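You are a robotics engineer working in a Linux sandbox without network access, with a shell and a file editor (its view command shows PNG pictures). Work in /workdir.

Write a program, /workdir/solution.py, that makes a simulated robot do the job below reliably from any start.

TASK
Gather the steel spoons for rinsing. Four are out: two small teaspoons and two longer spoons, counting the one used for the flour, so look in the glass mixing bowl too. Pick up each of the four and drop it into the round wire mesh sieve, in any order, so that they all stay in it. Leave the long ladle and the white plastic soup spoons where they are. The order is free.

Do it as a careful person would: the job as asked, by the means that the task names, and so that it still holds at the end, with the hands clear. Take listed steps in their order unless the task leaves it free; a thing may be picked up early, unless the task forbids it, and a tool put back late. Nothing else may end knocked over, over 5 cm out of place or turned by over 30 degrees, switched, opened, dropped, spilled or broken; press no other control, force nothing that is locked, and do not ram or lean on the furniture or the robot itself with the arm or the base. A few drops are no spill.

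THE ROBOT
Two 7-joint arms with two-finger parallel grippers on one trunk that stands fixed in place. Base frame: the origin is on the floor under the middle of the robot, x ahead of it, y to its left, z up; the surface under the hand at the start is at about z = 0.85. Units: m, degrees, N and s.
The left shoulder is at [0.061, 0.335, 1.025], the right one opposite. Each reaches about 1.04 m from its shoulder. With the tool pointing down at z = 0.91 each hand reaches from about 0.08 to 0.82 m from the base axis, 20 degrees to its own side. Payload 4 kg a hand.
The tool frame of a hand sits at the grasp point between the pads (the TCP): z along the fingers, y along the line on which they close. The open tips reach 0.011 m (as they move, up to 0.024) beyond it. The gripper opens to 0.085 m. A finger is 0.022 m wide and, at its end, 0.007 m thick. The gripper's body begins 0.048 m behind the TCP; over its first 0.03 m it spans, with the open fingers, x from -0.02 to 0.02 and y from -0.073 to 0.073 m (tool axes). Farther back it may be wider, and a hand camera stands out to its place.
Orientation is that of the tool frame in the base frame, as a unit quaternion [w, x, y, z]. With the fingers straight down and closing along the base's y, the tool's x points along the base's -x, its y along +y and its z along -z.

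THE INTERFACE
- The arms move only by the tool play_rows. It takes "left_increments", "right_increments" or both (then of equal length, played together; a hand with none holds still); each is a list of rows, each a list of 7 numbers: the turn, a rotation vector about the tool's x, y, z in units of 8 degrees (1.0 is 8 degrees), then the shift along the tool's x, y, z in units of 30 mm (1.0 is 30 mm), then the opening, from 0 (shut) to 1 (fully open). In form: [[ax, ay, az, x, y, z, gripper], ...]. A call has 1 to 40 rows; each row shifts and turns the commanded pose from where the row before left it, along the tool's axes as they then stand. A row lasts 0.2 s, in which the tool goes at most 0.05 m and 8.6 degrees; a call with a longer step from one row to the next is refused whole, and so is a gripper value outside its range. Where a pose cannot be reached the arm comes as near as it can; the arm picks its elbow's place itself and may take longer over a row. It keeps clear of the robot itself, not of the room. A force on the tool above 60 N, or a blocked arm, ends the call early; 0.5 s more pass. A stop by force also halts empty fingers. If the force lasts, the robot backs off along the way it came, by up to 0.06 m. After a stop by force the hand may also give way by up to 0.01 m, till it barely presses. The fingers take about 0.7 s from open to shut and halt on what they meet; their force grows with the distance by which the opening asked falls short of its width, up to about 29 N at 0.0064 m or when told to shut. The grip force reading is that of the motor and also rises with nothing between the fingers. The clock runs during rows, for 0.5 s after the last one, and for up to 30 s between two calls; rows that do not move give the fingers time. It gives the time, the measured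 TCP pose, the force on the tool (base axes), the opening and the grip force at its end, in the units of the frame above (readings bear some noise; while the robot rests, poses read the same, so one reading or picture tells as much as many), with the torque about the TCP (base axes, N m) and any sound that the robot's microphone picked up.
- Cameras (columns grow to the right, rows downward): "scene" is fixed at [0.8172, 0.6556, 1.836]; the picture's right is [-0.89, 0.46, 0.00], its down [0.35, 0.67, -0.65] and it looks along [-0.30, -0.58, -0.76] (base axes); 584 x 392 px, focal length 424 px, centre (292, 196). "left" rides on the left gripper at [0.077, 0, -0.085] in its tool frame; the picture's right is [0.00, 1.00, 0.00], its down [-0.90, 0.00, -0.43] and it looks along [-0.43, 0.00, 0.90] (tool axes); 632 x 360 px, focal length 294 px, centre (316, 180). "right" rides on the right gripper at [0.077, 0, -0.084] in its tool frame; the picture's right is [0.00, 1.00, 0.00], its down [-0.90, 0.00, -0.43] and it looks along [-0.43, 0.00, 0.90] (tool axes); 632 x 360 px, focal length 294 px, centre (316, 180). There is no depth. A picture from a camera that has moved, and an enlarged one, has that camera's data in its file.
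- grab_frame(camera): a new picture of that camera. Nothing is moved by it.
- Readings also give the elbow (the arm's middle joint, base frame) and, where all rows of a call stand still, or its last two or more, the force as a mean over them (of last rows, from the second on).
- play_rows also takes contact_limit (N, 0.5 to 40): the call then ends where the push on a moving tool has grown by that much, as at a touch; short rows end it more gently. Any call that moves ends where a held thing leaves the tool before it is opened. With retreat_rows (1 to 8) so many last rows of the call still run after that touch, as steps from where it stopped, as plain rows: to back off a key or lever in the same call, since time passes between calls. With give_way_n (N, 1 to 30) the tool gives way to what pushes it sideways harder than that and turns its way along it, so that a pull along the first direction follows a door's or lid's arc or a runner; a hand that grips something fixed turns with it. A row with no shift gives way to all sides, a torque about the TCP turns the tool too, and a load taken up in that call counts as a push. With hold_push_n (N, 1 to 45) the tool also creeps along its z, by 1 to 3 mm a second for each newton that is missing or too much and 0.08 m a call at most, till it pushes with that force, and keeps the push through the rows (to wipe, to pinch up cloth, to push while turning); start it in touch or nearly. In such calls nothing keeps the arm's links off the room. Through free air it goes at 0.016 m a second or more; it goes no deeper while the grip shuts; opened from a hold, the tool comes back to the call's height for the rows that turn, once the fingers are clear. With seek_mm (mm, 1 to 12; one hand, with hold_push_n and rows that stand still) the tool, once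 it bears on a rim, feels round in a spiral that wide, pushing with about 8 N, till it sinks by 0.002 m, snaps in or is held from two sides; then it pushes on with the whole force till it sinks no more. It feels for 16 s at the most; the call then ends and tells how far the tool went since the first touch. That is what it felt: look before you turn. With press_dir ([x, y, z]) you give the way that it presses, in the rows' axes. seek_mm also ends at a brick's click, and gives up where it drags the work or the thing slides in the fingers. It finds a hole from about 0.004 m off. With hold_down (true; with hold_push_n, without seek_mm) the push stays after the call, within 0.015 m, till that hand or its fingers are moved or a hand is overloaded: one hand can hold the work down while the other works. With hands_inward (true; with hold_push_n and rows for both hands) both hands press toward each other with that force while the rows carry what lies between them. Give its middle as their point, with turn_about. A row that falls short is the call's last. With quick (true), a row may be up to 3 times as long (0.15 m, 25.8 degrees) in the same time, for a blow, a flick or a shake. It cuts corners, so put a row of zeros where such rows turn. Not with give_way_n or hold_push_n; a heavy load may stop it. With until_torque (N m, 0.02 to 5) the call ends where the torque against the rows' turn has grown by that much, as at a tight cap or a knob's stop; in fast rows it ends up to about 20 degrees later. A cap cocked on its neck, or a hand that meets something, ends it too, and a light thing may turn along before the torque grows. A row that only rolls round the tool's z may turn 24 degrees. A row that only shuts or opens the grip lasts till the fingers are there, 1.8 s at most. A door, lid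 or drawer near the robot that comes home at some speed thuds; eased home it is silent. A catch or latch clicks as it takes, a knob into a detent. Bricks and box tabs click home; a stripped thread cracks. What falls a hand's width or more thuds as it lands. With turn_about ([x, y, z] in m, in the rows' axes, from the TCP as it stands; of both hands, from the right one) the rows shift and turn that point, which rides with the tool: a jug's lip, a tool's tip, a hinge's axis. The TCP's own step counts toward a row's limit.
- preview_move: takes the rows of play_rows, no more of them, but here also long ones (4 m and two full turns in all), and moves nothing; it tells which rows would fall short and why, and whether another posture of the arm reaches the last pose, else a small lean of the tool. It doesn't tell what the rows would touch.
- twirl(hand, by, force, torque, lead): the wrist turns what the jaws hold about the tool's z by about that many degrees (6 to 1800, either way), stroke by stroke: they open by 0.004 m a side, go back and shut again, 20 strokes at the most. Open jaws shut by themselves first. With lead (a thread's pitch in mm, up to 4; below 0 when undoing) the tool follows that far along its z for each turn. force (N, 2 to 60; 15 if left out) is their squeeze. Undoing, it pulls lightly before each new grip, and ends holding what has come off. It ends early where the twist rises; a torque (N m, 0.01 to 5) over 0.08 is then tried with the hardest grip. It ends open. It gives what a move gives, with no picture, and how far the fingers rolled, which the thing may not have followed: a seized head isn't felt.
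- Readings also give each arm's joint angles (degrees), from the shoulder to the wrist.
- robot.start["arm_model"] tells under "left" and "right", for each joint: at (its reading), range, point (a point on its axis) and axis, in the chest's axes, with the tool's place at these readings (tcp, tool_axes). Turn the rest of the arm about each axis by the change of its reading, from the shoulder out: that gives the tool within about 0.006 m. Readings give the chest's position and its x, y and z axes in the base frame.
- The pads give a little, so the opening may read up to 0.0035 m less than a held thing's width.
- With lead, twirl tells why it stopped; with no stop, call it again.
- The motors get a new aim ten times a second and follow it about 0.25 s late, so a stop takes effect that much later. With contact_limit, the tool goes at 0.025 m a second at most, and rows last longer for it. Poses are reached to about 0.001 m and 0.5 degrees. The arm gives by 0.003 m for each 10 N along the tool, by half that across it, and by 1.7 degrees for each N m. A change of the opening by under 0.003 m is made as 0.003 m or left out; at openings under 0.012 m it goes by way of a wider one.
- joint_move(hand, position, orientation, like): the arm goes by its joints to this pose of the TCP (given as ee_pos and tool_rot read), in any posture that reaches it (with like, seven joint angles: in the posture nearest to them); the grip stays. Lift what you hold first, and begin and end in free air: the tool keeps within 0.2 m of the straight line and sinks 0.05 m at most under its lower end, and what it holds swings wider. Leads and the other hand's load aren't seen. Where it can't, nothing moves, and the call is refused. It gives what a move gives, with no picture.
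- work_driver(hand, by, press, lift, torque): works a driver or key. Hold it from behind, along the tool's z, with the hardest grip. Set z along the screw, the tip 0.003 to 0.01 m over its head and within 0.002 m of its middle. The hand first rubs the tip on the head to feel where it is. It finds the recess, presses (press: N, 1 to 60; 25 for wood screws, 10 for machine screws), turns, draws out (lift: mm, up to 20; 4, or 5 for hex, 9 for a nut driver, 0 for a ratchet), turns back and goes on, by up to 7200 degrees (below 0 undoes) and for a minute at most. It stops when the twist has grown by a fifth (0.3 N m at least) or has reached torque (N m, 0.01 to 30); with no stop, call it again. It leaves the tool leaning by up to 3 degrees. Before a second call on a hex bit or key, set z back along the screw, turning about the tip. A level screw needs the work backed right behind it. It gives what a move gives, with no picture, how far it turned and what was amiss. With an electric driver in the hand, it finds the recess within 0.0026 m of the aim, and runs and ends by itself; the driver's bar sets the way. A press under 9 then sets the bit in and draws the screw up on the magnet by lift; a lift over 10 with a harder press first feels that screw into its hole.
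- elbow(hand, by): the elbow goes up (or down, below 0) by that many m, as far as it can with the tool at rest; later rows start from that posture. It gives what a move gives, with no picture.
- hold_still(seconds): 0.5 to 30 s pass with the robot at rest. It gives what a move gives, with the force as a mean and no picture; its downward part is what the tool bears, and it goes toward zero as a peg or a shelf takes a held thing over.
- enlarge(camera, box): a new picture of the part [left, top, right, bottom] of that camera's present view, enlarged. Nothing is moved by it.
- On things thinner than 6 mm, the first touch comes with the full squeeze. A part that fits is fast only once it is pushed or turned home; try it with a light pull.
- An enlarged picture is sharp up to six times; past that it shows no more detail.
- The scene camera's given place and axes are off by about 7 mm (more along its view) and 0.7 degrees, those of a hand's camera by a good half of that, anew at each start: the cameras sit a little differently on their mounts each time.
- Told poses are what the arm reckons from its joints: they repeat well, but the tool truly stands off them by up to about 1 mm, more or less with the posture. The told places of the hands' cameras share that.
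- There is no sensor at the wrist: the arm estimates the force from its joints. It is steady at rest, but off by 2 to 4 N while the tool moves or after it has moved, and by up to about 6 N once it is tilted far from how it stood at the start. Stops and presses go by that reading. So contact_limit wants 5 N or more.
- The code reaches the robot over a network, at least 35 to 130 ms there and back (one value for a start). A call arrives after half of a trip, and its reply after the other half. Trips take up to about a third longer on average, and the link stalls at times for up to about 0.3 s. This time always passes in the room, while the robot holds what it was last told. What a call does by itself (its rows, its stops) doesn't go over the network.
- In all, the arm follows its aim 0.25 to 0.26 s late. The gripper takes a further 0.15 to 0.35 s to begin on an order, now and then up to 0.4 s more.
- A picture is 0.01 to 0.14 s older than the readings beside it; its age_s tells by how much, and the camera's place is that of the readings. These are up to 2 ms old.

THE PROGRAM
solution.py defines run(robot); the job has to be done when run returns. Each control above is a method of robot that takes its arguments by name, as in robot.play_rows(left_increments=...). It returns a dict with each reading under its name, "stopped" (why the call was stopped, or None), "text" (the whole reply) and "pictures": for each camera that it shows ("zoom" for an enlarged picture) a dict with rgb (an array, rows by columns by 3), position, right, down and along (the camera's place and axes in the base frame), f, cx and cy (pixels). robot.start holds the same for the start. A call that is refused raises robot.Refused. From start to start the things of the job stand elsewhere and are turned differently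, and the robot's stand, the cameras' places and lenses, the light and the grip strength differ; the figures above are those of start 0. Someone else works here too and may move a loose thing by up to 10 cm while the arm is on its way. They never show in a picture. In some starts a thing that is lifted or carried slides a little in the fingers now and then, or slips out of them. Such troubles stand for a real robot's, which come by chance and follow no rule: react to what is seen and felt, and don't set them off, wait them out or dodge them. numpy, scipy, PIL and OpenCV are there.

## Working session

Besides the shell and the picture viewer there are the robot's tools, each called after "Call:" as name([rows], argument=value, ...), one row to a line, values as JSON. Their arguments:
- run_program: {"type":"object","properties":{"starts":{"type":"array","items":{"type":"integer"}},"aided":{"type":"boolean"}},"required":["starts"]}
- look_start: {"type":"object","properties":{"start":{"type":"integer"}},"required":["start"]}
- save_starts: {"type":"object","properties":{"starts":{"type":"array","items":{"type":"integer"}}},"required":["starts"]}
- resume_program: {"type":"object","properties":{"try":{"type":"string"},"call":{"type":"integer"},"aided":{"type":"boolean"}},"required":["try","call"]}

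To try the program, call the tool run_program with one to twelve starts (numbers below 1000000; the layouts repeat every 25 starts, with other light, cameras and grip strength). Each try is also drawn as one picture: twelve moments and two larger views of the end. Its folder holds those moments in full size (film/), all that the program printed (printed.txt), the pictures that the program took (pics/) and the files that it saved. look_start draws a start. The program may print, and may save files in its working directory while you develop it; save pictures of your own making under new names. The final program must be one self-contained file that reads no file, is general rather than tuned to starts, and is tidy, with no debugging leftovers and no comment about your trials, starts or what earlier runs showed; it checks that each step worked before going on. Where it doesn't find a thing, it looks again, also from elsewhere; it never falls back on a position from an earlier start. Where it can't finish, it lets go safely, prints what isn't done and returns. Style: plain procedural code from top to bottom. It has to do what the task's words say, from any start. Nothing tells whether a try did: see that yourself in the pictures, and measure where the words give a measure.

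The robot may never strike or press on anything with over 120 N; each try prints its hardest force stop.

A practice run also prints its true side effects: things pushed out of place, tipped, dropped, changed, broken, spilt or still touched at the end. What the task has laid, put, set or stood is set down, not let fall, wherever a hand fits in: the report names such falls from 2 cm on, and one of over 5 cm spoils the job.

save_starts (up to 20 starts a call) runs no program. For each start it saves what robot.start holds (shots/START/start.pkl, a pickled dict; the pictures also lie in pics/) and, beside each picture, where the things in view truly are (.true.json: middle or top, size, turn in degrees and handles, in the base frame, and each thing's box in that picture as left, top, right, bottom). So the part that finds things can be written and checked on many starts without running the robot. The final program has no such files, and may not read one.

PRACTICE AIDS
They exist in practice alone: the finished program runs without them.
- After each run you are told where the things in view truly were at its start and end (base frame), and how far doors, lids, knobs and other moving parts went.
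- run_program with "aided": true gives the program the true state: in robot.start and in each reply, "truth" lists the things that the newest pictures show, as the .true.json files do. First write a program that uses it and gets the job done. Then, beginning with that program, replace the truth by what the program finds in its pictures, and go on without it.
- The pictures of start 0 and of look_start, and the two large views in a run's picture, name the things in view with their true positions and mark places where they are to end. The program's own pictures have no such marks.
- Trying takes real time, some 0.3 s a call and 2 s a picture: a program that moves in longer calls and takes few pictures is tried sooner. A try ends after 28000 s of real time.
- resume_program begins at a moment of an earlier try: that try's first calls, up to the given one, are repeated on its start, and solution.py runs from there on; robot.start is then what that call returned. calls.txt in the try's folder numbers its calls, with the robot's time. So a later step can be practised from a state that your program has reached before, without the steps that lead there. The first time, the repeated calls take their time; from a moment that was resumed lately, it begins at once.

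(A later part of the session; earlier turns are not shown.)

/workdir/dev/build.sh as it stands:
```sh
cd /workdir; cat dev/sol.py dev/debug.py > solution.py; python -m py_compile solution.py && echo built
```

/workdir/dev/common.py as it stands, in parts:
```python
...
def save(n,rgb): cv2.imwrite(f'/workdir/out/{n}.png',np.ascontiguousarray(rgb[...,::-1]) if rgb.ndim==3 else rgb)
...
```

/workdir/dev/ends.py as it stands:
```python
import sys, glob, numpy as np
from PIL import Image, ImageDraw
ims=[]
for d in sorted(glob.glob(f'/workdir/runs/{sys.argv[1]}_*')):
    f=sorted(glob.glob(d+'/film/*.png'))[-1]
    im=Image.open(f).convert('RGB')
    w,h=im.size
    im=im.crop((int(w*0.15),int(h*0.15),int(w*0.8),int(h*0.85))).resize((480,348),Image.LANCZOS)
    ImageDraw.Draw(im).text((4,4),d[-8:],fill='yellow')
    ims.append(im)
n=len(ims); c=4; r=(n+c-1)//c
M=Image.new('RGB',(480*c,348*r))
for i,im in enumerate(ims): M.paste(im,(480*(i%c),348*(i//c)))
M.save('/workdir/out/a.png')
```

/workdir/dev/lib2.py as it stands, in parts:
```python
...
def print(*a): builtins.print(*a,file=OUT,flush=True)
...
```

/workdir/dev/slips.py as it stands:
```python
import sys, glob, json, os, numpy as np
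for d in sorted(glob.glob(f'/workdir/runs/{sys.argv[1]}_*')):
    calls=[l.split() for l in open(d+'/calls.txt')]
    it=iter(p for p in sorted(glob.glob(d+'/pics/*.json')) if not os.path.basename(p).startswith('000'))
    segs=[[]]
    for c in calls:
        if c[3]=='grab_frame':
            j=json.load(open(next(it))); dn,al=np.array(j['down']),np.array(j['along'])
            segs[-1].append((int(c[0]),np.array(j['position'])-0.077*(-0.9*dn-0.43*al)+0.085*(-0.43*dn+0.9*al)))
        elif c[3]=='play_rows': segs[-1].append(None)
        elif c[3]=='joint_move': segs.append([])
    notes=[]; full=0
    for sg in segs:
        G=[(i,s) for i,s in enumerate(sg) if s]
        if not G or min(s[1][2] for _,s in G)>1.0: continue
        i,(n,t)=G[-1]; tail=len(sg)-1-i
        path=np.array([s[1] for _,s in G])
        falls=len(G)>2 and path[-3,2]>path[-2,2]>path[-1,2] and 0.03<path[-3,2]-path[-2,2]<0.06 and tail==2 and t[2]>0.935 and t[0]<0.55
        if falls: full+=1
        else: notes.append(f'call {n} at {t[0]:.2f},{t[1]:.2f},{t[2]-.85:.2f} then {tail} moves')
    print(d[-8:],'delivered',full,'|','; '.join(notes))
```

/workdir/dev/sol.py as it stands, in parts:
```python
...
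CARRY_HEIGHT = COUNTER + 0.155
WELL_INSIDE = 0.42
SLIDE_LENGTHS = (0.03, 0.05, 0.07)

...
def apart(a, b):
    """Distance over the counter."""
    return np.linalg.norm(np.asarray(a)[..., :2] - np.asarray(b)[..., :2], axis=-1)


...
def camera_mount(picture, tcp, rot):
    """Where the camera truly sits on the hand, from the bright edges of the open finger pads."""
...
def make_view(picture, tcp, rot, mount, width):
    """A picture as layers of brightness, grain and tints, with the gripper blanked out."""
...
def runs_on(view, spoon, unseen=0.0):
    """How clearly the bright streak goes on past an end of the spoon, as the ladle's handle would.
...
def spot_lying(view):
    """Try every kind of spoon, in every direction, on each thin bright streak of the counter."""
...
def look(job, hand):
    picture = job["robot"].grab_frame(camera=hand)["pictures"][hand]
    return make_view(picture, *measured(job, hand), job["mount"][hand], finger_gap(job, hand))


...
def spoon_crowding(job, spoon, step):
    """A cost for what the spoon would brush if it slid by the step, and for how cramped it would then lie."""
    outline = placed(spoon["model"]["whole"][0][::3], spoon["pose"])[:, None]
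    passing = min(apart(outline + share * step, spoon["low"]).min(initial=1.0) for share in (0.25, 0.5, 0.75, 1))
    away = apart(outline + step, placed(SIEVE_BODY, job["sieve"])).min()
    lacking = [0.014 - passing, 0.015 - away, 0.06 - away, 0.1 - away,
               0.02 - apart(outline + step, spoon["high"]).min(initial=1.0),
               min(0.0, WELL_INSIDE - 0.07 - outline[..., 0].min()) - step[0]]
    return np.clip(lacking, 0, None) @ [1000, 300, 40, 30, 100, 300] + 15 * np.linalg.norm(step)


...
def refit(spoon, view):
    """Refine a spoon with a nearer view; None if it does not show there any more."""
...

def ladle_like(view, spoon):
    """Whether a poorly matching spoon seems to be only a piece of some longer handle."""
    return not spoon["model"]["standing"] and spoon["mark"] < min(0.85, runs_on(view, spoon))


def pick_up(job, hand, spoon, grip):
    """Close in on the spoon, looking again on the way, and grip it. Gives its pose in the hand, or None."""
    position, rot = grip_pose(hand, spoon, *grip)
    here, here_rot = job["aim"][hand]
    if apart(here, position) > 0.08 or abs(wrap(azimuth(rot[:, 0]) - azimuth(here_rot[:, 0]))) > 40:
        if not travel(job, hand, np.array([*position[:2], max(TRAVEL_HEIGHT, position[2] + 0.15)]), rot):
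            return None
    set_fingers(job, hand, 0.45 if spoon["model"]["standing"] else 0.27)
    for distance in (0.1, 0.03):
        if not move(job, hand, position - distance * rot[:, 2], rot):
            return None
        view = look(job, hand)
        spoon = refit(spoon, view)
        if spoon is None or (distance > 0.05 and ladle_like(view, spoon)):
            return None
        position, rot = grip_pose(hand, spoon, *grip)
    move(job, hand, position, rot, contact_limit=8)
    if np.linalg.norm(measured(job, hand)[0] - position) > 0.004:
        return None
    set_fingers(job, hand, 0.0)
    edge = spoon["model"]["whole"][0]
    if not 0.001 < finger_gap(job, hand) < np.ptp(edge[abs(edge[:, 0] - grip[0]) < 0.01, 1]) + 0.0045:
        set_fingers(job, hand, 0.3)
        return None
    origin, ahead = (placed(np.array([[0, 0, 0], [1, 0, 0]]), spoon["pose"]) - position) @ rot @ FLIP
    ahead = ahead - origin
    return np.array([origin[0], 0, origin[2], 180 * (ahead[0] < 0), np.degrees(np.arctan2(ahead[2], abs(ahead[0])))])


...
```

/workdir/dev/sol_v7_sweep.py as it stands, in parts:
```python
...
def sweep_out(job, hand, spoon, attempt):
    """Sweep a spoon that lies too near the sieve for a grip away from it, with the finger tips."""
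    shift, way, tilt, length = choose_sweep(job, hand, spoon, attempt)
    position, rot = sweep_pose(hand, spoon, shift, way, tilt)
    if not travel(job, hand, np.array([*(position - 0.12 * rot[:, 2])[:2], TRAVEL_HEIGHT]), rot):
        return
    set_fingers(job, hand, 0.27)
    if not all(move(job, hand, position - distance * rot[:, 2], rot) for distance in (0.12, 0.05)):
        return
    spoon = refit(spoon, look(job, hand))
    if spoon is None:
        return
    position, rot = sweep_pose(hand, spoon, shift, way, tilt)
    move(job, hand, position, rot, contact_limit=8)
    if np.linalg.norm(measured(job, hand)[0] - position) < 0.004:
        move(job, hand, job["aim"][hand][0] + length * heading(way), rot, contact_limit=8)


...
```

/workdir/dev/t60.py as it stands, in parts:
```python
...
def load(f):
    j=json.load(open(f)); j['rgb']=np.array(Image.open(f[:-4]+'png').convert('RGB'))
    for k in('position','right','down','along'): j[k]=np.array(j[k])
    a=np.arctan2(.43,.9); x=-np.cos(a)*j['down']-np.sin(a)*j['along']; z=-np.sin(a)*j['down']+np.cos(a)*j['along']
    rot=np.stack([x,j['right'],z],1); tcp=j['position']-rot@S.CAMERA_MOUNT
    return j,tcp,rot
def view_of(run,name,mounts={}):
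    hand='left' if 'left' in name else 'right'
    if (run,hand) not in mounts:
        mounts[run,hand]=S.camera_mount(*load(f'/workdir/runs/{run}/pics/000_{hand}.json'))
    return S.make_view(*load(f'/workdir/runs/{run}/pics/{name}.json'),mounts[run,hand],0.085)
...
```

```bash
cd /workdir; python3 dev/seq.py 045; python3 - <<'E'
import glob,json,os
for f in sorted(glob.glob('/workdir/runs/045_start315/pics/*.json'))[3:]:
    j=json.load(open(f))
    if j['position'][2]>1.15 and 'left' in f and abs(j['position'][0]-0.26)<0.12 and abs(j['position'][1]-0.15)<0.15: print(os.path.basename(f), j['position'])
E
```

```text
start315 91 91
   26 [035_l 0.48,0.08,0.23] 2p [040_l 0.45,0.11,0.12] p [043_l 0.45,0.11,0.05] 3p [050_l 0.45,0.11,0.08] p [053_l 0.45,0.11,0.18] p [057_l 0.31,-0.22,0.22] p [060_l 0.33,-0.25,0.17] p [063_l 0.33,-0.25,0.10] 2p
   59 [072_l 0.23,0.18,0.23] 2p [077_l 0.26,0.22,0.13] 2p
   69 p [085_l 0.23,0.18,0.23] 2p [089_l 0.26,0.22,0.13] 2p
   83 [099_l 0.39,0.56,0.23] 2p [104_l 0.36,0.53,0.13] p [107_l 0.35,0.54,0.06] 3p [113_l 0.41,0.54,0.08] p [117_l 0.42,0.54,0.18] p [120_l 0.33,-0.24,0.23] p [123_l 0.36,-0.25,0.18] p [126_l 0.37,-0.25,0.12] 2p
   116 [136_r 0.71,-0.24,0.29] 2p [140_r 0.73,-0.21,0.21] p [143_r 0.75,-0.20,0.14] 3p [150_r 0.75,-0.20,0.17] p [153_r 0.75,-0.20,0.22] p [156_r 0.25,-0.22,0.26] p [159_r 0.22,-0.22,0.21] p [162_r 0.21,-0.22,0.14] 2p
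   199 [229_l 0.23,0.18,0.23] 2p [233_l 0.26,0.21,0.13] 2p
   209 p [240_l 0.23,0.18,0.23] 2p [245_l 0.27,0.20,0.13] p [248_l 0.26,0.21,0.06] 4p [256_l 0.35,0.21,0.08] p [259_l 0.41,0.21,0.18] p [262_l 0.33,-0.22,0.22] p [265_l 0.32,-0.25,0.17] p [269_l 0.31,-0.26,0.10] 2p
070_left.json [0.3256, 0.1536, 1.1768]
072_left.json [0.2502, 0.1266, 1.1769]
085_left.json [0.2502, 0.1257, 1.1766]
097_left.json [0.3252, 0.1532, 1.1766]
227_left.json [0.3263, 0.154, 1.1768]
229_left.json [0.2515, 0.1263, 1.1767]
240_left.json [0.2516, 0.127, 1.1766]
```

```bash
cd /workdir; cat > dev/t61.py <<'E'
import sys; sys.path.insert(0,'/workdir/dev')
from t60 import *
run='045_start315'; mount=S.camera_mount(*load(f'/workdir/runs/{run}/pics/000_left.json'))
ims=[]
for a,b in (('072','077'),('085','089'),('229','233'),('240','245')):
    v=view_of(run,a+'_left'); s=max((s for s in S.spot_lying(v) if S.apart(s['pose'],(0.258,0.222))<0.03),key=lambda s:s['mark'])
    w=S.make_view(*load(f'/workdir/runs/{run}/pics/{b}_left.json'),mount,0.023)
    r=S.refit(s,w)
    print(a,b,'close mark %.2f'%s['mark'],'approach mark %.2f'%r['mark'],'runs_on',[round(float(S.runs_on(x,r)),2) for x in r['views']])
    ims.append(Image.open(f'/workdir/runs/{run}/pics/{b}_left.png').convert('RGB'))
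M=Image.new('RGB',(1264,720))
for i,im in enumerate(ims): M.paste(im,(632*(i%2),360*(i//2)))
M.resize((948,540)).save('/workdir/out/a.png')
E
python3 dev/t61.py
```

```text
072 077 close mark 0.82 approach mark 0.79 runs_on [0.21, 0.84]
085 089 close mark 0.81 approach mark 0.79 runs_on [0.22, 0.82]
229 233 close mark 0.81 approach mark 0.80 runs_on [0.26, 0.82]
240 245 close mark 0.80 approach mark 0.90 runs_on [0.21, 0.52]
```

View /workdir/out/a.png

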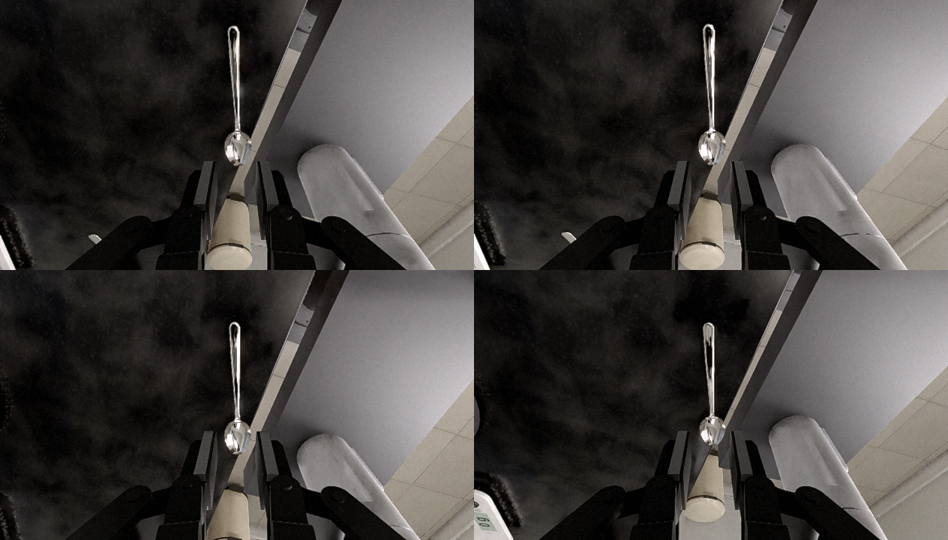

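```bash
cd /workdir; python3 - <<'E'
p='dev/sol.py'
s=open(p).read()
def sub(old,new):
    global s
    assert s.count(old)==1,old
    s=s.replace(old,new)
sub('''def ladle_like(view, spoon):
    """Whether a poorly matching spoon seems to be only a piece of some longer handle."""
    return not spoon["model"]["standing"] and spoon["mark"] < min(0.85, runs_on(view, spoon))
''','''def ladle_like(spoon):
    """Whether a poorly matching spoon seems to be only a piece of some longer handle.

    Near the counter's front edge every view has to show that, as a strip of floor may look alike in one.
    """
    views = spoon["views"] if spoon["pose"][0] < NEAR_EDGE else spoon["views"][-1:]
    return not spoon["model"]["standing"] and spoon["mark"] < min(0.85, *(runs_on(view, spoon) for view in views))
''')
sub('''        view = look(job, hand)
        spoon = refit(spoon, view)
        if spoon is None or (distance > 0.05 and ladle_like(view, spoon)):
''','''        spoon = refit(spoon, look(job, hand))
        if spoon is None or (distance > 0.05 and ladle_like(spoon)):
''')
sub('WELL_INSIDE = 0.42\n','NEAR_EDGE, WELL_INSIDE = 0.35, 0.42\n')
sub('WELL_INSIDE - 0.07 - outline','NEAR_EDGE - outline')
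open(p,'w').write(s)
E
cp dev/sol.py dev/sol_v12.py; cp dev/sol.py solution.py; awk 'length>120' solution.py | wc -l; python3 -c "import solution; print('ok')"; diff dev/sol_v10.py solution.py | grep -c '^[<>]'
```

```text
0
ok
33
```

Call:
run_program(starts=[315,330,340,343,352,357,361,369,373,384,391,400])

```text
start 315: the program ran to its end; ended at 413 s after 232 calls; force stops 0; side effects: none; picture: runs/046_start315/film.png
truly, at the start (base frame, m): teaspoon middle [0.258, 0.222, 0.857], turned 110.0 degrees; sieve middle [0.34, -0.174, 0.896], turned 73.0 degrees; teaspoon middle [0.451, 0.116, 0.857], turned 75.0 degrees; spoon middle [0.344, 0.556, 0.859], turned 124.0 degrees; steel tablespoon middle [0.818, -0.167, 0.905], turned -152.0 degrees; ladle middle [0.55, -0.1, 0.894], turned -86.0 degrees; spice box lid middle [0.595, 0.31, 0.857], turned -90.0 degrees; chopped green chilli bowl middle [0.645, 0.005, 0.868], turned -90.0 degrees; chopped coriander bowl middle [0.655, -0.09, 0.868], turned -90.0 degrees; chopped onion bowl middle [0.65, 0.1, 0.868], turned -90.0 degrees; kitchen scale tare button middle [0.532, 0.5, 0.869], slid to -0.0 (shut 0.0, open 0.002)
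truly, at the end (base frame, m): teaspoon middle [0.335, -0.239, 0.889], turned 179.0 degrees; sieve middle [0.34, -0.174, 0.896], turned 73.0 degrees; teaspoon middle [0.339, -0.25, 0.891], turned 119.0 degrees; spoon middle [0.311, -0.261, 0.915], turned 70.0 degrees; steel tablespoon middle [0.269, -0.221, 0.909], turned -158.0 degrees; measuring jug middle [0.665, -0.315, 0.922], turned -125.0 degrees; glass mixing bowl middle [0.852, -0.131, 0.89], turned -90.0 degrees; ladle middle [0.55, -0.1, 0.894], turned -86.0 degrees; chopped coriander bowl middle [0.655, -0.09, 0.868], turned -90.0 degrees; chopped green chilli bowl middle [0.645, 0.005, 0.868], turned -90.0 degrees; used soup spoon middle [0.879, 0.033, 0.869], turned 24.0 degrees; steel kadai pan middle [0.695, -0.64, 1.036], turned -65.0 degrees; big burner pan support middle [0.695, -0.64, 0.964], turned -90.0 degrees; chopped onion bowl middle [0.65, 0.1, 0.868], turned -90.0 degrees; small steel plate middle [0.852, 0.074, 0.86], turned -90.0 degrees; soup spoon middle [0.835, 0.1, 0.869], turned 104.0 degrees
truly, parts that move: kitchen scale tare button slides from 0 (shut) to 2 (open) mm: -0 at the start, -0 to -0 on the way, -0 at the end; big burner knob turns from 0 (shut) to 170 (open) degrees: 0 at the start, 0 to 0 on the way, 0 at the end; pot cupboard drawer slides from 0 (shut) to 575 (open) mm: 0 at the start, 0 to 0 on the way, 0 at the end
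All four spoons were dropped into the sieve, and none is left outside it.

start 330: the program ran to its end; ended at 302 s after 177 calls; force stops 0; side effects: none; picture: runs/046_start330/film.png
truly, at the start (base frame, m): teaspoon middle [0.306, 0.204, 0.857], turned 84.0 degrees; sieve middle [0.267, -0.21, 0.896], turned 98.0 degrees; teaspoon middle [0.358, 0.201, 0.857], turned 91.0 degrees; spoon middle [0.243, 0.405, 0.859], turned -42.0 degrees; steel tablespoon middle [0.768, -0.217, 0.905], turned -152.0 degrees; ladle middle [0.5, -0.15, 0.894], turned -86.0 degrees; chopped green chilli bowl middle [0.595, -0.045, 0.868], turned -90.0 degrees; chopped coriander bowl middle [0.605, -0.14, 0.868], turned -90.0 degrees; chopped onion bowl middle [0.6, 0.05, 0.868], turned -90.0 degrees; spice box lid middle [0.545, 0.26, 0.857], turned -90.0 degrees
truly, at the end (base frame, m): teaspoon middle [0.296, -0.276, 0.891], turned 142.0 degrees; sieve middle [0.267, -0.21, 0.896], turned 98.0 degrees; teaspoon middle [0.281, -0.293, 0.892], turned 106.0 degrees; spoon middle [0.25, -0.302, 0.914], turned 85.0 degrees; steel tablespoon middle [0.236, -0.246, 0.909], turned -168.0 degrees; measuring jug middle [0.615, -0.365, 0.922], turned -125.0 degrees; ladle middle [0.5, -0.15, 0.894], turned -86.0 degrees; glass mixing bowl middle [0.802, -0.181, 0.89], turned -90.0 degrees; chopped coriander bowl middle [0.605, -0.14, 0.868], turned -90.0 degrees; skimmer middle [0.831, -0.57, 1.237], turned -175.0 degrees; chopped green chilli bowl middle [0.595, -0.045, 0.868], turned -90.0 degrees; used soup spoon middle [0.829, -0.017, 0.869], turned 24.0 degrees; steel kadai pan middle [0.645, -0.69, 1.036], turned -65.0 degrees; chopped onion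 bowl middle [0.6, 0.05, 0.868], turned -90.0 degrees; turner middle [0.83, -0.67, 1.246], turned 180.0 degrees; big burner pan support middle [0.645, -0.69, 0.964], turned -90.0 degrees
truly, parts that move: big burner knob turns from 0 (shut) to 170 (open) degrees: 0 at the start, 0 to 0 on the way, 0 at the end; kitchen scale tare button slides from 0 (shut) to 2 (open) mm: -0 at the start, -0 to -0 on the way, -0 at the end; pot cupboard drawer slides from 0 (shut) to 575 (open) mm: 0 at the start, 0 to 0 on the way, 0 at the end; top brown cabinet drawer slides from 0 (shut) to 575 (open) mm: 0 at the start, 0 to 0 on the way, 0 at the end; second brown cabinet drawer slides from 0 (shut) to 575 (open) mm: 0 at the start, 0 to 0 on the way, 0 at the end
All four spoons were dropped into the sieve, and none is left outside it.

start 340: the program ran to its end; ended at 342 s after 230 calls; force stops 0; side effects: none; picture: runs/046_start340/film.png
truly, at the start (base frame, m): teaspoon middle [0.258, 0.222, 0.857], turned 110.0 degrees; sieve middle [0.34, -0.174, 0.896], turned 73.0 degrees; teaspoon middle [0.451, 0.116, 0.857], turned 75.0 degrees; spoon middle [0.344, 0.556, 0.859], turned 124.0 degrees; steel tablespoon middle [0.818, -0.167, 0.905], turned -152.0 degrees; ladle middle [0.55, -0.1, 0.894], turned -86.0 degrees; chopped coriander bowl middle [0.655, -0.09, 0.868], turned -90.0 degrees; chopped green chilli bowl middle [0.645, 0.005, 0.868], turned -90.0 degrees; measuring jug middle [0.665, -0.315, 0.922], turned -125.0 degrees; spice box lid middle [0.595, 0.31, 0.857], turned -90.0 degrees; chopped onion bowl middle [0.65, 0.1, 0.868], turned -90.0 degrees; kitchen scale tare button middle [0.532, 0.5, 0.869], slid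 to -0.0 (shut 0.0, open 0.002)
truly, at the end (base frame, m): teaspoon middle [0.341, -0.236, 0.892], turned 160.0 degrees; sieve middle [0.34, -0.174, 0.896], turned 73.0 degrees; teaspoon middle [0.335, -0.251, 0.892], turned 112.0 degrees; spoon middle [0.303, -0.266, 0.914], turned 92.0 degrees; steel tablespoon middle [0.279, -0.212, 0.912], turned -165.0 degrees; measuring jug middle [0.665, -0.315, 0.922], turned -125.0 degrees; ladle middle [0.55, -0.1, 0.894], turned -86.0 degrees; glass mixing bowl middle [0.852, -0.131, 0.89], turned -90.0 degrees; chopped coriander bowl middle [0.655, -0.09, 0.868], turned -90.0 degrees; skimmer middle [0.881, -0.52, 1.237], turned -175.0 degrees; chopped green chilli bowl middle [0.645, 0.005, 0.868], turned -90.0 degrees; steel kadai pan middle [0.695, -0.64, 1.036], turned -65.0 degrees; turner middle [0.88, -0.62, 1.246], turned 180.0 degrees; big burner pan support middle [0.695, -0.64, 0.964], turned -90.0 degrees; used soup spoon middle [0.879, 0.033, 0.869], turned 24.0 degrees
truly, parts that move: kitchen scale tare button slides from 0 (shut) to 2 (open) mm: -0 at the start, -0 to -0 on the way, -0 at the end; big burner knob turns from 0 (shut) to 170 (open) degrees: 0 at the start, 0 to 0 on the way, 0 at the end; small burner knob turns from 0 (shut) to 170 (open) degrees: 0 at the start, 0 to 0 on the way, 0 at the end; pot cupboard drawer slides from 0 (shut) to 575 (open) mm: 0 at the start, 0 to 0 on the way, 0 at the end
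All four spoons were dropped into the sieve, and none is left outside it.

start 343: the program ran to its end; ended at 301 s after 177 calls; force stops 0; side effects: none; picture: runs/046_start343/film.png
truly, at the start (base frame, m): teaspoon middle [0.402, 0.266, 0.857], turned 21.0 degrees; sieve middle [0.353, -0.106, 0.896], turned 106.0 degrees; teaspoon middle [0.58, 0.11, 0.857], turned 0.0 degrees; spoon middle [0.438, 0.5, 0.859], turned -109.0 degrees; steel tablespoon middle [0.818, -0.217, 0.905], turned -152.0 degrees; ladle middle [0.55, -0.15, 0.894], turned -86.0 degrees; chopped green chilli bowl middle [0.645, -0.045, 0.868], turned -90.0 degrees; chopped coriander bowl middle [0.655, -0.14, 0.868], turned -90.0 degrees; chopped onion bowl middle [0.65, 0.05, 0.868], turned -90.0 degrees; kitchen scale tare button middle [0.532, 0.45, 0.869], slid to -0.0 (shut 0.0, open 0.002); spice box lid middle [0.595, 0.26, 0.857], turned -90.0 degrees
truly, at the end (base frame, m): teaspoon middle [0.391, -0.169, 0.891], turned 151.0 degrees; sieve middle [0.353, -0.106, 0.896], turned 106.0 degrees; teaspoon middle [0.383, -0.184, 0.892], turned 119.0 degrees; spoon middle [0.352, -0.2, 0.914], turned 97.0 degrees; steel tablespoon middle [0.326, -0.159, 0.909], turned -149.0 degrees; measuring jug middle [0.665, -0.365, 0.922], turned -125.0 degrees; ladle middle [0.55, -0.15, 0.894], turned -86.0 degrees; glass mixing bowl middle [0.852, -0.181, 0.89], turned -90.0 degrees; chopped coriander bowl middle [0.655, -0.14, 0.868], turned -90.0 degrees; chopped green chilli bowl middle [0.645, -0.045, 0.868], turned -90.0 degrees; big burner pan support middle [0.695, -0.69, 0.964], turned -90.0 degrees; used soup spoon middle [0.879, -0.017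, 0.869], turned 24.0 degrees
truly, parts that move: kitchen scale tare button slides from 0 (shut) to 2 (open) mm: -0 at the start, -0 to -0 on the way, -0 at the end; big burner knob turns from 0 (shut) to 170 (open) degrees: 0 at the start, 0 to 0 on the way, 0 at the end
All four spoons were dropped into the sieve, and none is left outside it.

start 352: the program ran to its end; ended at 297 s after 177 calls; force stops 0; side effects: none; picture: runs/046_start352/film.png
truly, at the start (base frame, m): teaspoon middle [0.44, 0.17, 0.857], turned 0.0 degrees; sieve middle [0.43, -0.05, 0.896], turned -90.0 degrees; teaspoon middle [0.63, 0.11, 0.857], turned 0.0 degrees; spoon middle [0.433, 0.358, 0.859], turned -140.0 degrees; steel tablespoon middle [0.868, -0.217, 0.905], turned -152.0 degrees; ladle middle [0.6, -0.15, 0.894], turned -86.0 degrees
truly, at the end (base frame, m): teaspoon middle [0.445, 0.015, 0.89], turned -176.0 degrees; sieve middle [0.428, -0.05, 0.896], turned -90.0 degrees; teaspoon middle [0.448, -0.003, 0.893], turned 179.0 degrees; spoon middle [0.449, -0.02, 0.907], turned 153.0 degrees; steel tablespoon middle [0.385, 0.013, 0.905], turned -143.0 degrees; measuring jug middle [0.715, -0.365, 0.922], turned -125.0 degrees; ladle middle [0.6, -0.15, 0.894], turned -86.0 degrees; glass mixing bowl middle [0.902, -0.181, 0.89], turned -90.0 degrees; chopped coriander bowl middle [0.705, -0.14, 0.868], turned -90.0 degrees; skimmer middle [0.931, -0.57, 1.237], turned -175.0 degrees; chopped green chilli bowl middle [0.695, -0.045, 0.868], turned -90.0 degrees; used soup spoon middle [0.929, -0.017, 0.869], turned 24.0 degrees; steel kadai pan middle [0.745, -0.69, 1.036], turned -65.0 degrees; chopped onion bowl middle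 [0.7, 0.05, 0.868], turned -90.0 degrees; small steel plate middle [0.902, 0.024, 0.86], turned -90.0 degrees; soup spoon middle [0.885, 0.05, 0.869], turned 104.0 degrees
truly, parts that move: big burner knob turns from 0 (shut) to 170 (open) degrees: 0 at the start, 0 to 0 on the way, 0 at the end; kitchen scale tare button slides from 0 (shut) to 2 (open) mm: -0 at the start, -0 to -0 on the way, -0 at the end
All four spoons were dropped into the sieve, and none is left outside it.

start 357: the program ran to its end; ended at 284 s after 181 calls; force stops 0; side effects: none; picture: runs/046_start357/film.png
truly, at the start (base frame, m): teaspoon middle [0.291, 0.16, 0.857], turned -179.0 degrees; sieve middle [0.284, -0.071, 0.896], turned 113.0 degrees; teaspoon middle [0.53, 0.11, 0.857], turned 0.0 degrees; spoon middle [0.276, 0.423, 0.859], turned -89.0 degrees; steel tablespoon middle [0.768, -0.217, 0.905], turned -152.0 degrees; spice box lid middle [0.545, 0.26, 0.857], turned -90.0 degrees; kitchen scale tare button middle [0.482, 0.45, 0.869], slid to -0.0 (shut 0.0, open 0.002); ladle middle [0.5, -0.15, 0.894], turned -86.0 degrees; chopped green chilli bowl middle [0.595, -0.045, 0.868], turned -90.0 degrees; chopped coriander bowl middle [0.605, -0.14, 0.868], turned -90.0 degrees; chopped onion bowl middle [0.6, 0.05, 0.868], turned -90.0 degrees; kitchen scale middle [0.565, 0.51, 0.859], turned -87.0 degrees; cumin seed cup middle [0.703, 0.274, 0.868], turned -90.0 degrees; coriander powder cup middle [0.722, 0.213, 0.868], turned -90.0 degrees
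truly, at the end (base frame, m): teaspoon middle [0.323, -0.13, 0.889], turned 159.0 degrees; sieve middle [0.284, -0.071, 0.896], turned 113.0 degrees; teaspoon middle [0.317, -0.149, 0.891], turned 114.0 degrees; spoon middle [0.294, -0.152, 0.911], turned 69.0 degrees; steel tablespoon middle [0.285, -0.126, 0.915], turned -163.0 degrees; measuring jug middle [0.615, -0.365, 0.922], turned -125.0 degrees; ladle middle [0.5, -0.15, 0.894], turned -86.0 degrees; glass mixing bowl middle [0.802, -0.181, 0.89], turned -90.0 degrees; chopped coriander bowl middle [0.605, -0.14, 0.868], turned -90.0 degrees; chopped green chilli bowl middle [0.595, -0.045, 0.868], turned -90.0 degrees; used soup spoon middle [0.829, -0.017, 0.869], turned 24.0 degrees; steel kadai pan middle [0.645, -0.69, 1.036], turned -65.0 degrees; chopped onion bowl middle [0.6, 0.05, 0.868], turned -90.0 degrees; small steel plate middle [0.802, 0.024, 0.86], turned -90.0 degrees; soup spoon middle [0.785, 0.05, 0.869], turned 104.0 degrees; big burner pan support middle [0.645, -0.69, 0.964], turned -90.0 degrees
truly, parts that move: kitchen scale tare button slides from 0 (shut) to 2 (open) mm: -0 at the start, -0 to -0 on the way, -0 at the end; big burner knob turns from 0 (shut) to 170 (open) degrees: 0 at the start, 0 to 0 on the way, 0 at the end; top brown cabinet drawer slides from 0 (shut) to 575 (open) mm: 0 at the start, 0 to 0 on the way, 0 at the end; pot cupboard drawer slides from 0 (shut) to 575 (open) mm: 0 at the start, 0 to 0 on the way, 0 at the end
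All four spoons were dropped into the sieve, and none is left outside it.

start 361: the program ran to its end; ended at 293 s after 177 calls; force stops 0; side effects: none; picture: runs/046_start361/film.png
truly, at the start (base frame, m): teaspoon middle [0.366, 0.193, 0.857], turned 107.0 degrees; sieve middle [0.344, -0.265, 0.896], turned 95.0 degrees; teaspoon middle [0.45, 0.007, 0.857], turned -8.0 degrees; spoon middle [0.366, 0.455, 0.859], turned 147.0 degrees; steel tablespoon middle [0.818, -0.267, 0.905], turned -152.0 degrees; ladle middle [0.55, -0.2, 0.894], turned -86.0 degrees; chopped green chilli bowl middle [0.645, -0.095, 0.868], turned -90.0 degrees; chopped coriander bowl middle [0.655, -0.19, 0.868], turned -90.0 degrees; spice box lid middle [0.595, 0.21, 0.857], turned -90.0 degrees
truly, at the end (base frame, m): teaspoon middle [0.37, -0.331, 0.892], turned 154.0 degrees; sieve middle [0.344, -0.265, 0.896], turned 95.0 degrees; teaspoon middle [0.363, -0.345, 0.892], turned 117.0 degrees; spoon middle [0.328, -0.361, 0.914], turned 92.0 degrees; steel tablespoon middle [0.308, -0.33, 0.911], turned -136.0 degrees; measuring jug middle [0.665, -0.415, 0.922], turned -125.0 degrees; ladle middle [0.55, -0.2, 0.894], turned -86.0 degrees; chopped coriander bowl middle [0.655, -0.19, 0.868], turned -90.0 degrees; glass mixing bowl middle [0.852, -0.231, 0.89], turned -90.0 degrees; chopped green chilli bowl middle [0.645, -0.095, 0.868], turned -90.0 degrees; skimmer middle [0.881, -0.62, 1.237], turned -175.0 degrees; used soup spoon middle [0.879, -0.067, 0.869], turned 24.0 degrees; chopped onion bowl middle [0.65, 0.0, 0.868], turned -90.0 degrees; steel kadai pan middle [0.695, -0.74, 1.036], turned -65.0 degrees; small steel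 plate middle [0.852, -0.026, 0.86], turned -90.0 degrees; soup spoon middle [0.835, 0.0, 0.869], turned 104.0 degrees
truly, parts that move: big burner knob turns from 0 (shut) to 170 (open) degrees: 0 at the start, 0 to 0 on the way, 0 at the end; kitchen scale tare button slides from 0 (shut) to 2 (open) mm: -0 at the start, -0 to -0 on the way, -0 at the end; pot cupboard drawer slides from 0 (shut) to 575 (open) mm: 0 at the start, 0 to 0 on the way, 0 at the end
All four spoons were dropped into the sieve, and none is left outside it.

start 369: the program ran to its end; ended at 284 s after 177 calls; force stops 0; side effects: none; picture: runs/046_start369/film.png
truly, at the start (base frame, m): teaspoon middle [0.349, 0.402, 0.857], turned -33.0 degrees; sieve middle [0.415, -0.072, 0.896], turned 80.0 degrees; teaspoon middle [0.63, 0.16, 0.857], turned 0.0 degrees; spoon middle [0.486, 0.495, 0.859], turned 80.0 degrees; steel tablespoon middle [0.868, -0.167, 0.905], turned -152.0 degrees; ladle middle [0.6, -0.1, 0.894], turned -86.0 degrees; chopped green chilli bowl middle [0.695, 0.005, 0.868], turned -90.0 degrees; chopped coriander bowl middle [0.705, -0.09, 0.868], turned -90.0 degrees; spice box lid middle [0.645, 0.31, 0.857], turned -90.0 degrees; kitchen scale tare button middle [0.582, 0.5, 0.869], slid to -0.0 (shut 0.0, open 0.002); chopped onion bowl middle [0.7, 0.1, 0.868], turned -90.0 degrees
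truly, at the end (base frame, m): teaspoon middle [0.424, -0.147, 0.891], turned 124.0 degrees; sieve middle [0.415, -0.072, 0.896], turned 80.0 degrees; teaspoon middle [0.392, -0.154, 0.893], turned 92.0 degrees; spoon middle [0.449, -0.128, 0.912], turned 152.0 degrees; steel tablespoon middle [0.357, -0.143, 0.916], turned -128.0 degrees; measuring jug middle [0.715, -0.315, 0.922], turned -125.0 degrees; glass mixing bowl middle [0.902, -0.131, 0.89], turned -90.0 degrees; ladle middle [0.6, -0.1, 0.894], turned -86.0 degrees; chopped coriander bowl middle [0.705, -0.09, 0.868], turned -90.0 degrees; chopped green chilli bowl middle [0.695, 0.005, 0.868], turned -90.0 degrees; used soup spoon middle [0.929, 0.033, 0.869], turned 24.0 degrees; chopped onion bowl middle [0.7, 0.1, 0.868], turned -90.0 degrees; small steel plate middle [0.902, 0.074, 0.86], turned -90.0 degrees; soup spoon middle [0.885, 0.1, 0.869], turned 104.0 degrees; big burner pan support middle [0.745, -0.64, 0.964], turned -90.0 degrees
truly, parts that move: kitchen scale tare button slides from 0 (shut) to 2 (open) mm: -0 at the start, -0 to -0 on the way, -0 at the end; big burner knob turns from 0 (shut) to 170 (open) degrees: 0 at the start, 0 to 0 on the way, 0 at the end; top brown cabinet drawer slides from 0 (shut) to 575 (open) mm: 0 at the start, 0 to 0 on the way, 0 at the end; second brown cabinet drawer slides from 0 (shut) to 575 (open) mm: 0 at the start, 0 to 0 on the way, 0 at the end; pot cupboard drawer slides from 0 (shut) to 575 (open) mm: 0 at the start, 0 to 0 on the way, 0 at the end
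All four spoons were dropped into the sieve, and none is left outside it.

start 373: the program ran to its end; ended at 314 s after 194 calls; force stops 0; side effects: none; picture: runs/046_start373/film.png
truly, at the start (base frame, m): teaspoon middle [0.371, 0.231, 0.857], turned -9.0 degrees; sieve middle [0.43, 0.0, 0.896], turned -90.0 degrees; teaspoon middle [0.659, 0.177, 0.857], turned -180.0 degrees; spoon middle [0.39, 0.483, 0.859], turned -44.0 degrees; steel tablespoon middle [0.868, -0.167, 0.905], turned -152.0 degrees; ladle middle [0.6, -0.1, 0.894], turned -86.0 degrees; spice box lid middle [0.645, 0.31, 0.857], turned -90.0 degrees; chopped green chilli bowl middle [0.695, 0.005, 0.868], turned -90.0 degrees; chopped coriander bowl middle [0.705, -0.09, 0.868], turned -90.0 degrees
truly, at the end (base frame, m): teaspoon middle [0.441, 0.079, 0.892], turned -152.0 degrees; sieve middle [0.428, 0.0, 0.896], turned -90.0 degrees; teaspoon middle [0.461, 0.05, 0.9], turned 170.0 degrees; spoon middle [0.46, 0.026, 0.909], turned 162.0 degrees; steel tablespoon middle [0.379, 0.064, 0.92], turned -176.0 degrees; measuring jug middle [0.715, -0.315, 0.922], turned -125.0 degrees; glass mixing bowl middle [0.902, -0.131, 0.89], turned -90.0 degrees; ladle middle [0.6, -0.1, 0.894], turned -86.0 degrees; chopped coriander bowl middle [0.705, -0.09, 0.868], turned -90.0 degrees; chopped green chilli bowl middle [0.695, 0.005, 0.868], turned -90.0 degrees; used soup spoon middle [0.929, 0.033, 0.869], turned 24.0 degrees; steel kadai pan middle [0.745, -0.64, 1.036], turned -65.0 degrees; chopped onion bowl middle [0.7, 0.1, 0.868], turned -90.0 degrees; small steel plate middle [0.902, 0.074, 0.86], turned -90.0 degrees; soup spoon middle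 [0.885, 0.1, 0.869], turned 104.0 degrees; big burner pan support middle [0.745, -0.64, 0.964], turned -90.0 degrees
truly, parts that move: big burner knob turns from 0 (shut) to 170 (open) degrees: 0 at the start, 0 to 0 on the way, 0 at the end; kitchen scale tare button slides from 0 (shut) to 2 (open) mm: -0 at the start, -0 to -0 on the way, -0 at the end; top brown cabinet drawer slides from 0 (shut) to 575 (open) mm: 0 at the start, 0 to 0 on the way, 0 at the end
All four spoons were dropped into the sieve, and none is left outside it.

start 384: the program ran to its end; ended at 338 s after 196 calls; force stops 0; side effects: none; picture: runs/046_start384/film.png
truly, at the start (base frame, m): teaspoon middle [0.34, 0.12, 0.857], turned 0.0 degrees; sieve middle [0.33, -0.1, 0.896], turned -90.0 degrees; teaspoon middle [0.53, 0.06, 0.857], turned 0.0 degrees; spoon middle [0.293, 0.338, 0.859], turned 71.0 degrees; steel tablespoon middle [0.768, -0.267, 0.905], turned -152.0 degrees; ladle middle [0.5, -0.2, 0.894], turned -86.0 degrees; chopped green chilli bowl middle [0.595, -0.095, 0.868], turned -90.0 degrees; chopped coriander bowl middle [0.605, -0.19, 0.868], turned -90.0 degrees; chopped onion bowl middle [0.6, 0.0, 0.868], turned -90.0 degrees; spice box lid middle [0.545, 0.21, 0.857], turned -90.0 degrees; kitchen scale tare button middle [0.482, 0.4, 0.869], slid to -0.0 (shut 0.0, open 0.002)
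truly, at the end (base frame, m): teaspoon middle [0.341, -0.021, 0.892], turned -160.0 degrees; sieve middle [0.328, -0.1, 0.896], turned -90.0 degrees; teaspoon middle [0.36, -0.051, 0.899], turned 165.0 degrees; spoon middle [0.351, -0.082, 0.908], turned 150.0 degrees; steel tablespoon middle [0.277, -0.038, 0.92], turned -176.0 degrees; measuring jug middle [0.615, -0.415, 0.922], turned -125.0 degrees; ladle middle [0.5, -0.2, 0.894], turned -86.0 degrees; glass mixing bowl middle [0.802, -0.231, 0.89], turned -90.0 degrees; chopped coriander bowl middle [0.605, -0.19, 0.868], turned -90.0 degrees; chopped green chilli bowl middle [0.595, -0.095, 0.868], turned -90.0 degrees; used soup spoon middle [0.829, -0.067, 0.869], turned 24.0 degrees; chopped onion bowl middle [0.6, 0.0, 0.868], turned -90.0 degrees; steel kadai pan middle [0.645, -0.74, 1.036], turned -65.0 degrees; small steel plate middle [0.802, -0.026, 0.86], turned -90.0 degrees; soup spoon middle [0.785, 0.0, 0.869], turned 104.0 degrees
truly, parts that move: kitchen scale tare button slides from 0 (shut) to 2 (open) mm: -0 at the start, -0 to -0 on the way, -0 at the end; big burner knob turns from 0 (shut) to 170 (open) degrees: 0 at the start, 0 to 0 on the way, 0 at the end
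All four spoons were dropped into the sieve, and none is left outside it.

start 391: the program ran to its end; ended at 305 s after 193 calls; force stops 0; side effects: none; picture: runs/046_start391/film.png
truly, at the start (base frame, m): teaspoon middle [0.284, 0.268, 0.857], turned -145.0 degrees; sieve middle [0.335, -0.01, 0.896], turned 84.0 degrees; teaspoon middle [0.58, 0.06, 0.857], turned 0.0 degrees; spoon middle [0.314, 0.412, 0.859], turned -150.0 degrees; steel tablespoon middle [0.818, -0.267, 0.905], turned -152.0 degrees; spice box lid middle [0.595, 0.21, 0.857], turned -90.0 degrees; kitchen scale tare button middle [0.532, 0.4, 0.869], slid to -0.0 (shut 0.0, open 0.002); ladle middle [0.55, -0.2, 0.894], turned -86.0 degrees; chopped green chilli bowl middle [0.645, -0.095, 0.868], turned -90.0 degrees; chopped onion bowl middle [0.65, 0.0, 0.868], turned -90.0 degrees; kitchen scale middle [0.615, 0.46, 0.859], turned -87.0 degrees; chopped coriander bowl middle [0.655, -0.19, 0.868], turned -90.0 degrees
truly, at the end (base frame, m): teaspoon middle [0.345, -0.072, 0.89], turned -166.0 degrees; sieve middle [0.335, -0.01, 0.896], turned 84.0 degrees; teaspoon middle [0.346, -0.086, 0.892], turned 125.0 degrees; spoon middle [0.327, -0.102, 0.913], turned 104.0 degrees; steel tablespoon middle [0.287, -0.062, 0.91], turned -152.0 degrees; measuring jug middle [0.665, -0.415, 0.922], turned -125.0 degrees; ladle middle [0.55, -0.2, 0.894], turned -86.0 degrees; glass mixing bowl middle [0.852, -0.231, 0.89], turned -90.0 degrees; chopped coriander bowl middle [0.655, -0.19, 0.868], turned -90.0 degrees; skimmer middle [0.881, -0.62, 1.237], turned -175.0 degrees; chopped green chilli bowl middle [0.645, -0.095, 0.868], turned -90.0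 degrees; used soup spoon middle [0.879, -0.067, 0.869], turned 24.0 degrees; chopped onion bowl middle [0.65, 0.0, 0.868], turned -90.0 degrees; steel kadai pan middle [0.695, -0.74, 1.036], turned -65.0 degrees; small steel plate middle [0.852, -0.026, 0.86], turned -90.0 degrees; soup spoon middle [0.835, 0.0, 0.869], turned 104.0 degrees
truly, parts that move: kitchen scale tare button slides from 0 (shut) to 2 (open) mm: -0 at the start, -0 to -0 on the way, -0 at the end; top brown cabinet drawer slides from 0 (shut) to 575 (open) mm: 0 at the start, 0 to 0 on the way, 0 at the end; pot cupboard drawer slides from 0 (shut) to 575 (open) mm: 0 at the start, 0 to 0 on the way, 0 at the end; second brown cabinet drawer slides from 0 (shut) to 575 (open) mm: 0 at the start, 0 to 0 on the way, 0 at the end; big burner knob turns from 0 (shut) to 170 (open) degrees: 0 at the start, 0 to 0 on the way, 0 at the end
All four spoons were dropped into the sieve, and none is left outside it.

start 400: the program ran to its end; ended at 449 s after 286 calls; force stops 0; side effects: none; picture: runs/046_start400/film.png
truly, at the start (base frame, m): teaspoon middle [0.297, 0.18, 0.857], turned -178.0 degrees; sieve middle [0.34, -0.139, 0.896], turned 105.0 degrees; teaspoon middle [0.58, 0.11, 0.857], turned 0.0 degrees; spoon middle [0.416, 0.386, 0.859], turned -74.0 degrees; steel tablespoon middle [0.818, -0.217, 0.905], turned -152.0 degrees; spice box lid middle [0.595, 0.26, 0.857], turned -90.0 degrees; kitchen scale tare button middle [0.532, 0.45, 0.869], slid to -0.0 (shut 0.0, open 0.002); ladle middle [0.55, -0.15, 0.894], turned -86.0 degrees; chopped onion bowl middle [0.65, 0.05, 0.868], turned -90.0 degrees; cumin seed cup middle [0.753, 0.274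, 0.868], turned -90.0 degrees; chopped green chilli bowl middle [0.645, -0.045, 0.868], turned -90.0 degrees
truly, at the end (base frame, m): teaspoon middle [0.375, -0.203, 0.891], turned 152.0 degrees; sieve middle [0.34, -0.139, 0.896], turned 105.0 degrees; teaspoon middle [0.368, -0.217, 0.892], turned 119.0 degrees; spoon middle [0.348, -0.224, 0.913], turned 91.0 degrees; steel tablespoon middle [0.317, -0.212, 0.911], turned -119.0 degrees; measuring jug middle [0.665, -0.365, 0.922], turned -125.0 degrees; ladle middle [0.55, -0.15, 0.894], turned -86.0 degrees; glass mixing bowl middle [0.852, -0.181, 0.89], turned -90.0 degrees; chopped coriander bowl middle [0.655, -0.14, 0.868], turned -90.0 degrees; chopped green chilli bowl middle [0.645, -0.045, 0.868], turned -90.0 degrees; used soup spoon middle [0.879, -0.017, 0.869], turned 24.0 degrees; chopped onion bowl middle [0.65, 0.05, 0.868], turned -90.0 degrees; big burner pan support middle [0.695, -0.69, 0.964], turned -90.0 degrees; small steel plate middle [0.852, 0.024, 0.86], turned -90.0 degrees; soup spoon middle [0.835, 0.05, 0.869], turned 104.0 degrees
truly, parts that move: kitchen scale tare button slides from 0 (shut) to 2 (open) mm: -0 at the start, -0 to -0 on the way, -0 at the end; big burner knob turns from 0 (shut) to 170 (open) degrees: 0 at the start, 0 to 0 on the way, 0 at the end; pot cupboard drawer slides from 0 (shut) to 575 (open) mm: 0 at the start, 0 to 0 on the way, 0 at the end; second brown cabinet drawer slides from 0 (shut) to 575 (open) mm: 0 at the start, 0 to 0 on the way, 0 at the end
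All four spoons were dropped into the sieve, and none is left outside it.
```

```bash
cd /workdir; python3 dev/slips.py 046; python3 dev/seq.py 046 | awk '/^start/{p=($1=="start400"||$1=="start315"||$1=="start340")} p' | sed -E 's/\[[0-9]+_([lr]) /[\1 /g' | cut -c1-150; ls -d runs/*start{330,340,343,352,357,361,369,373,384,391,400}; cmp solution.py runs/046_start400/solution.py && echo same; grep -nE 'open\(|truth|pickle|import ' solution.py; python3 dev/ends.py 046; python3 -c "
from PIL import Image
im=Image.open('/workdir/out/a.png'); im.resize((1440,783),Image.LANCZOS).save('/workdir/out/a.png')"
```

```text
start315 delivered 4 | call 106 at 0.42,0.54,0.18 then 2 moves
start330 delivered 4 | 
start340 delivered 3 | call 66 at 0.26,0.22,0.06 then 6 moves; call 180 at 0.21,-0.22,0.14 then 1 moves
start343 delivered 4 | 
start352 delivered 4 | 
start357 delivered 4 | 
start361 delivered 4 | 
start369 delivered 4 | 
start373 delivered 4 | call 95 at 0.39,0.49,0.06 then 2 moves
start384 delivered 4 | call 33 at 0.52,0.06,0.06 then 4 moves
start391 delivered 4 | call 95 at 0.33,0.43,0.06 then 2 moves
start400 delivered 4 | call 39 at 0.57,0.11,0.08 then 2 moves; call 85 at 0.31,0.18,0.06 then 4 moves; call 142 at 0.42,0.40,0.18 then 2 moves
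start315 74 74
   26 [l 0.48,0.08,0.23] 2p [l 0.45,0.11,0.13] p [l 0.45,0.11,0.06] 3p [l 0.45,0.11,0.08] p [l 0.45,0.11,0.18] p [l 0.31,-0.22,0.21] p [l 0.33,-0.25,0
   59 [l 0.23,0.18,0.23] 2p [l 0.27,0.23,0.13] p [l 0.26,0.22,0.06] 3p [l 0.32,0.22,0.08] p [l 0.38,0.22,0.18] p [l 0.31,-0.23,0.22] p [l 0.33,-0.24,0
   89 p [l 0.39,0.56,0.23] 2p [l 0.36,0.53,0.13] p [l 0.35,0.54,0.06] 3p [l 0.41,0.54,0.08] p [l 0.42,0.54,0.18] 2p
   118 [r 0.71,-0.24,0.29] 2p [r 0.73,-0.21,0.21] p [r 0.75,-0.20,0.14] 3p [r 0.75,-0.20,0.17] p [r 0.75,-0.20,0.23] p [r 0.25,-0.22,0.26] p [r 0.22,-
   172 [l 0.37,0.32,0.23] 2p [l 0.40,0.35,0.13] p [l 0.39,0.35,0.06] 3p [l 0.42,0.35,0.08] p [l 0.42,0.35,0.18] p [l 0.32,-0.24,0.23] p [l 0.31,-0.27,
start340 66 66
   26 [l 0.48,0.08,0.23] 2p [l 0.45,0.11,0.12] p [l 0.45,0.11,0.05] 3p [l 0.45,0.11,0.08] p [l 0.45,0.11,0.18] p [l 0.32,-0.22,0.21] p [l 0.33,-0.24,0
   59 [l 0.23,0.19,0.23] 2p [l 0.27,0.23,0.13] p [l 0.26,0.22,0.06] 43p
   78 p [l 0.23,0.18,0.23] 2p [l 0.29,0.23,0.12] p [l 0.29,0.23,0.06] 3p [l 0.35,0.23,0.08] p [l 0.41,0.23,0.18] p [l 0.30,-0.22,0.21] p [l 0.33,-0.23
   155 [r 0.72,-0.24,0.29] 2p [r 0.73,-0.21,0.21] p [r 0.75,-0.20,0.14] 3p [r 0.75,-0.20,0.17] p [r 0.75,-0.20,0.24] p [r 0.25,-0.22,0.26] p [r 0.22,-
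   186 [r 0.34,-0.33,0.35] p [r 0.25,-0.22,0.26] p [r 0.22,-0.22,0.21] p [r 0.21,-0.22,0.14] 2p
start400 80 80
   26 [l 0.55,0.07,0.23] 2p [l 0.56,0.10,0.13] p [l 0.57,0.11,0.06] 3p [l 0.57,0.11,0.08] 2p
   48 2p [l 0.49,0.08,0.12] p [l 0.50,0.08,0.06] 3p [l 0.50,0.08,0.08] p [l 0.49,0.08,0.18] p [l 0.35,-0.18,0.21] p [l 0.36,-0.20,0.16] p [l 0.37,-0.2
   77 p [l 0.32,0.22,0.23] 2p [l 0.31,0.18,0.13] p [l 0.31,0.18,0.06] 4p
   94 p [l 0.33,0.14,0.23] 2p [l 0.36,0.18,0.13] p [l 0.36,0.18,0.05] 3p [l 0.42,0.18,0.08] p [l 0.42,0.18,0.18] p [l 0.34,-0.19,0.21] p [l 0.37,-0.20
   125 p [l 0.37,0.41,0.23] 2p [l 0.41,0.40,0.13] p [l 0.41,0.40,0.06] 3p [l 0.42,0.40,0.08] p [l 0.42,0.40,0.18] 2p
   154 [r 0.72,-0.28,0.29] 2p [r 0.73,-0.26,0.21] p [r 0.75,-0.25,0.14] 3p [r 0.75,-0.25,0.17] 4p 43p [r 0.76,-0.20,0.29] p [r 0.33,-0.25,0.28] p [r 0
   226 [l 0.44,0.13,0.23] 2p [l 0.41,0.15,0.13] p [l 0.41,0.15,0.06] 3p [l 0.42,0.15,0.08] p [l 0.42,0.15,0.18] p [l 0.36,-0.20,0.23] p [l 0.36,-0.24,
runs/046_start330
runs/046_start340
runs/046_start343
runs/046_start352
runs/046_start357
runs/046_start361
runs/046_start369
runs/046_start373
runs/046_start384
runs/046_start391
runs/046_start400
same
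7:import itertools
9:import cv2
10:import numpy as np
11:from scipy.spatial.transform import Rotation
```

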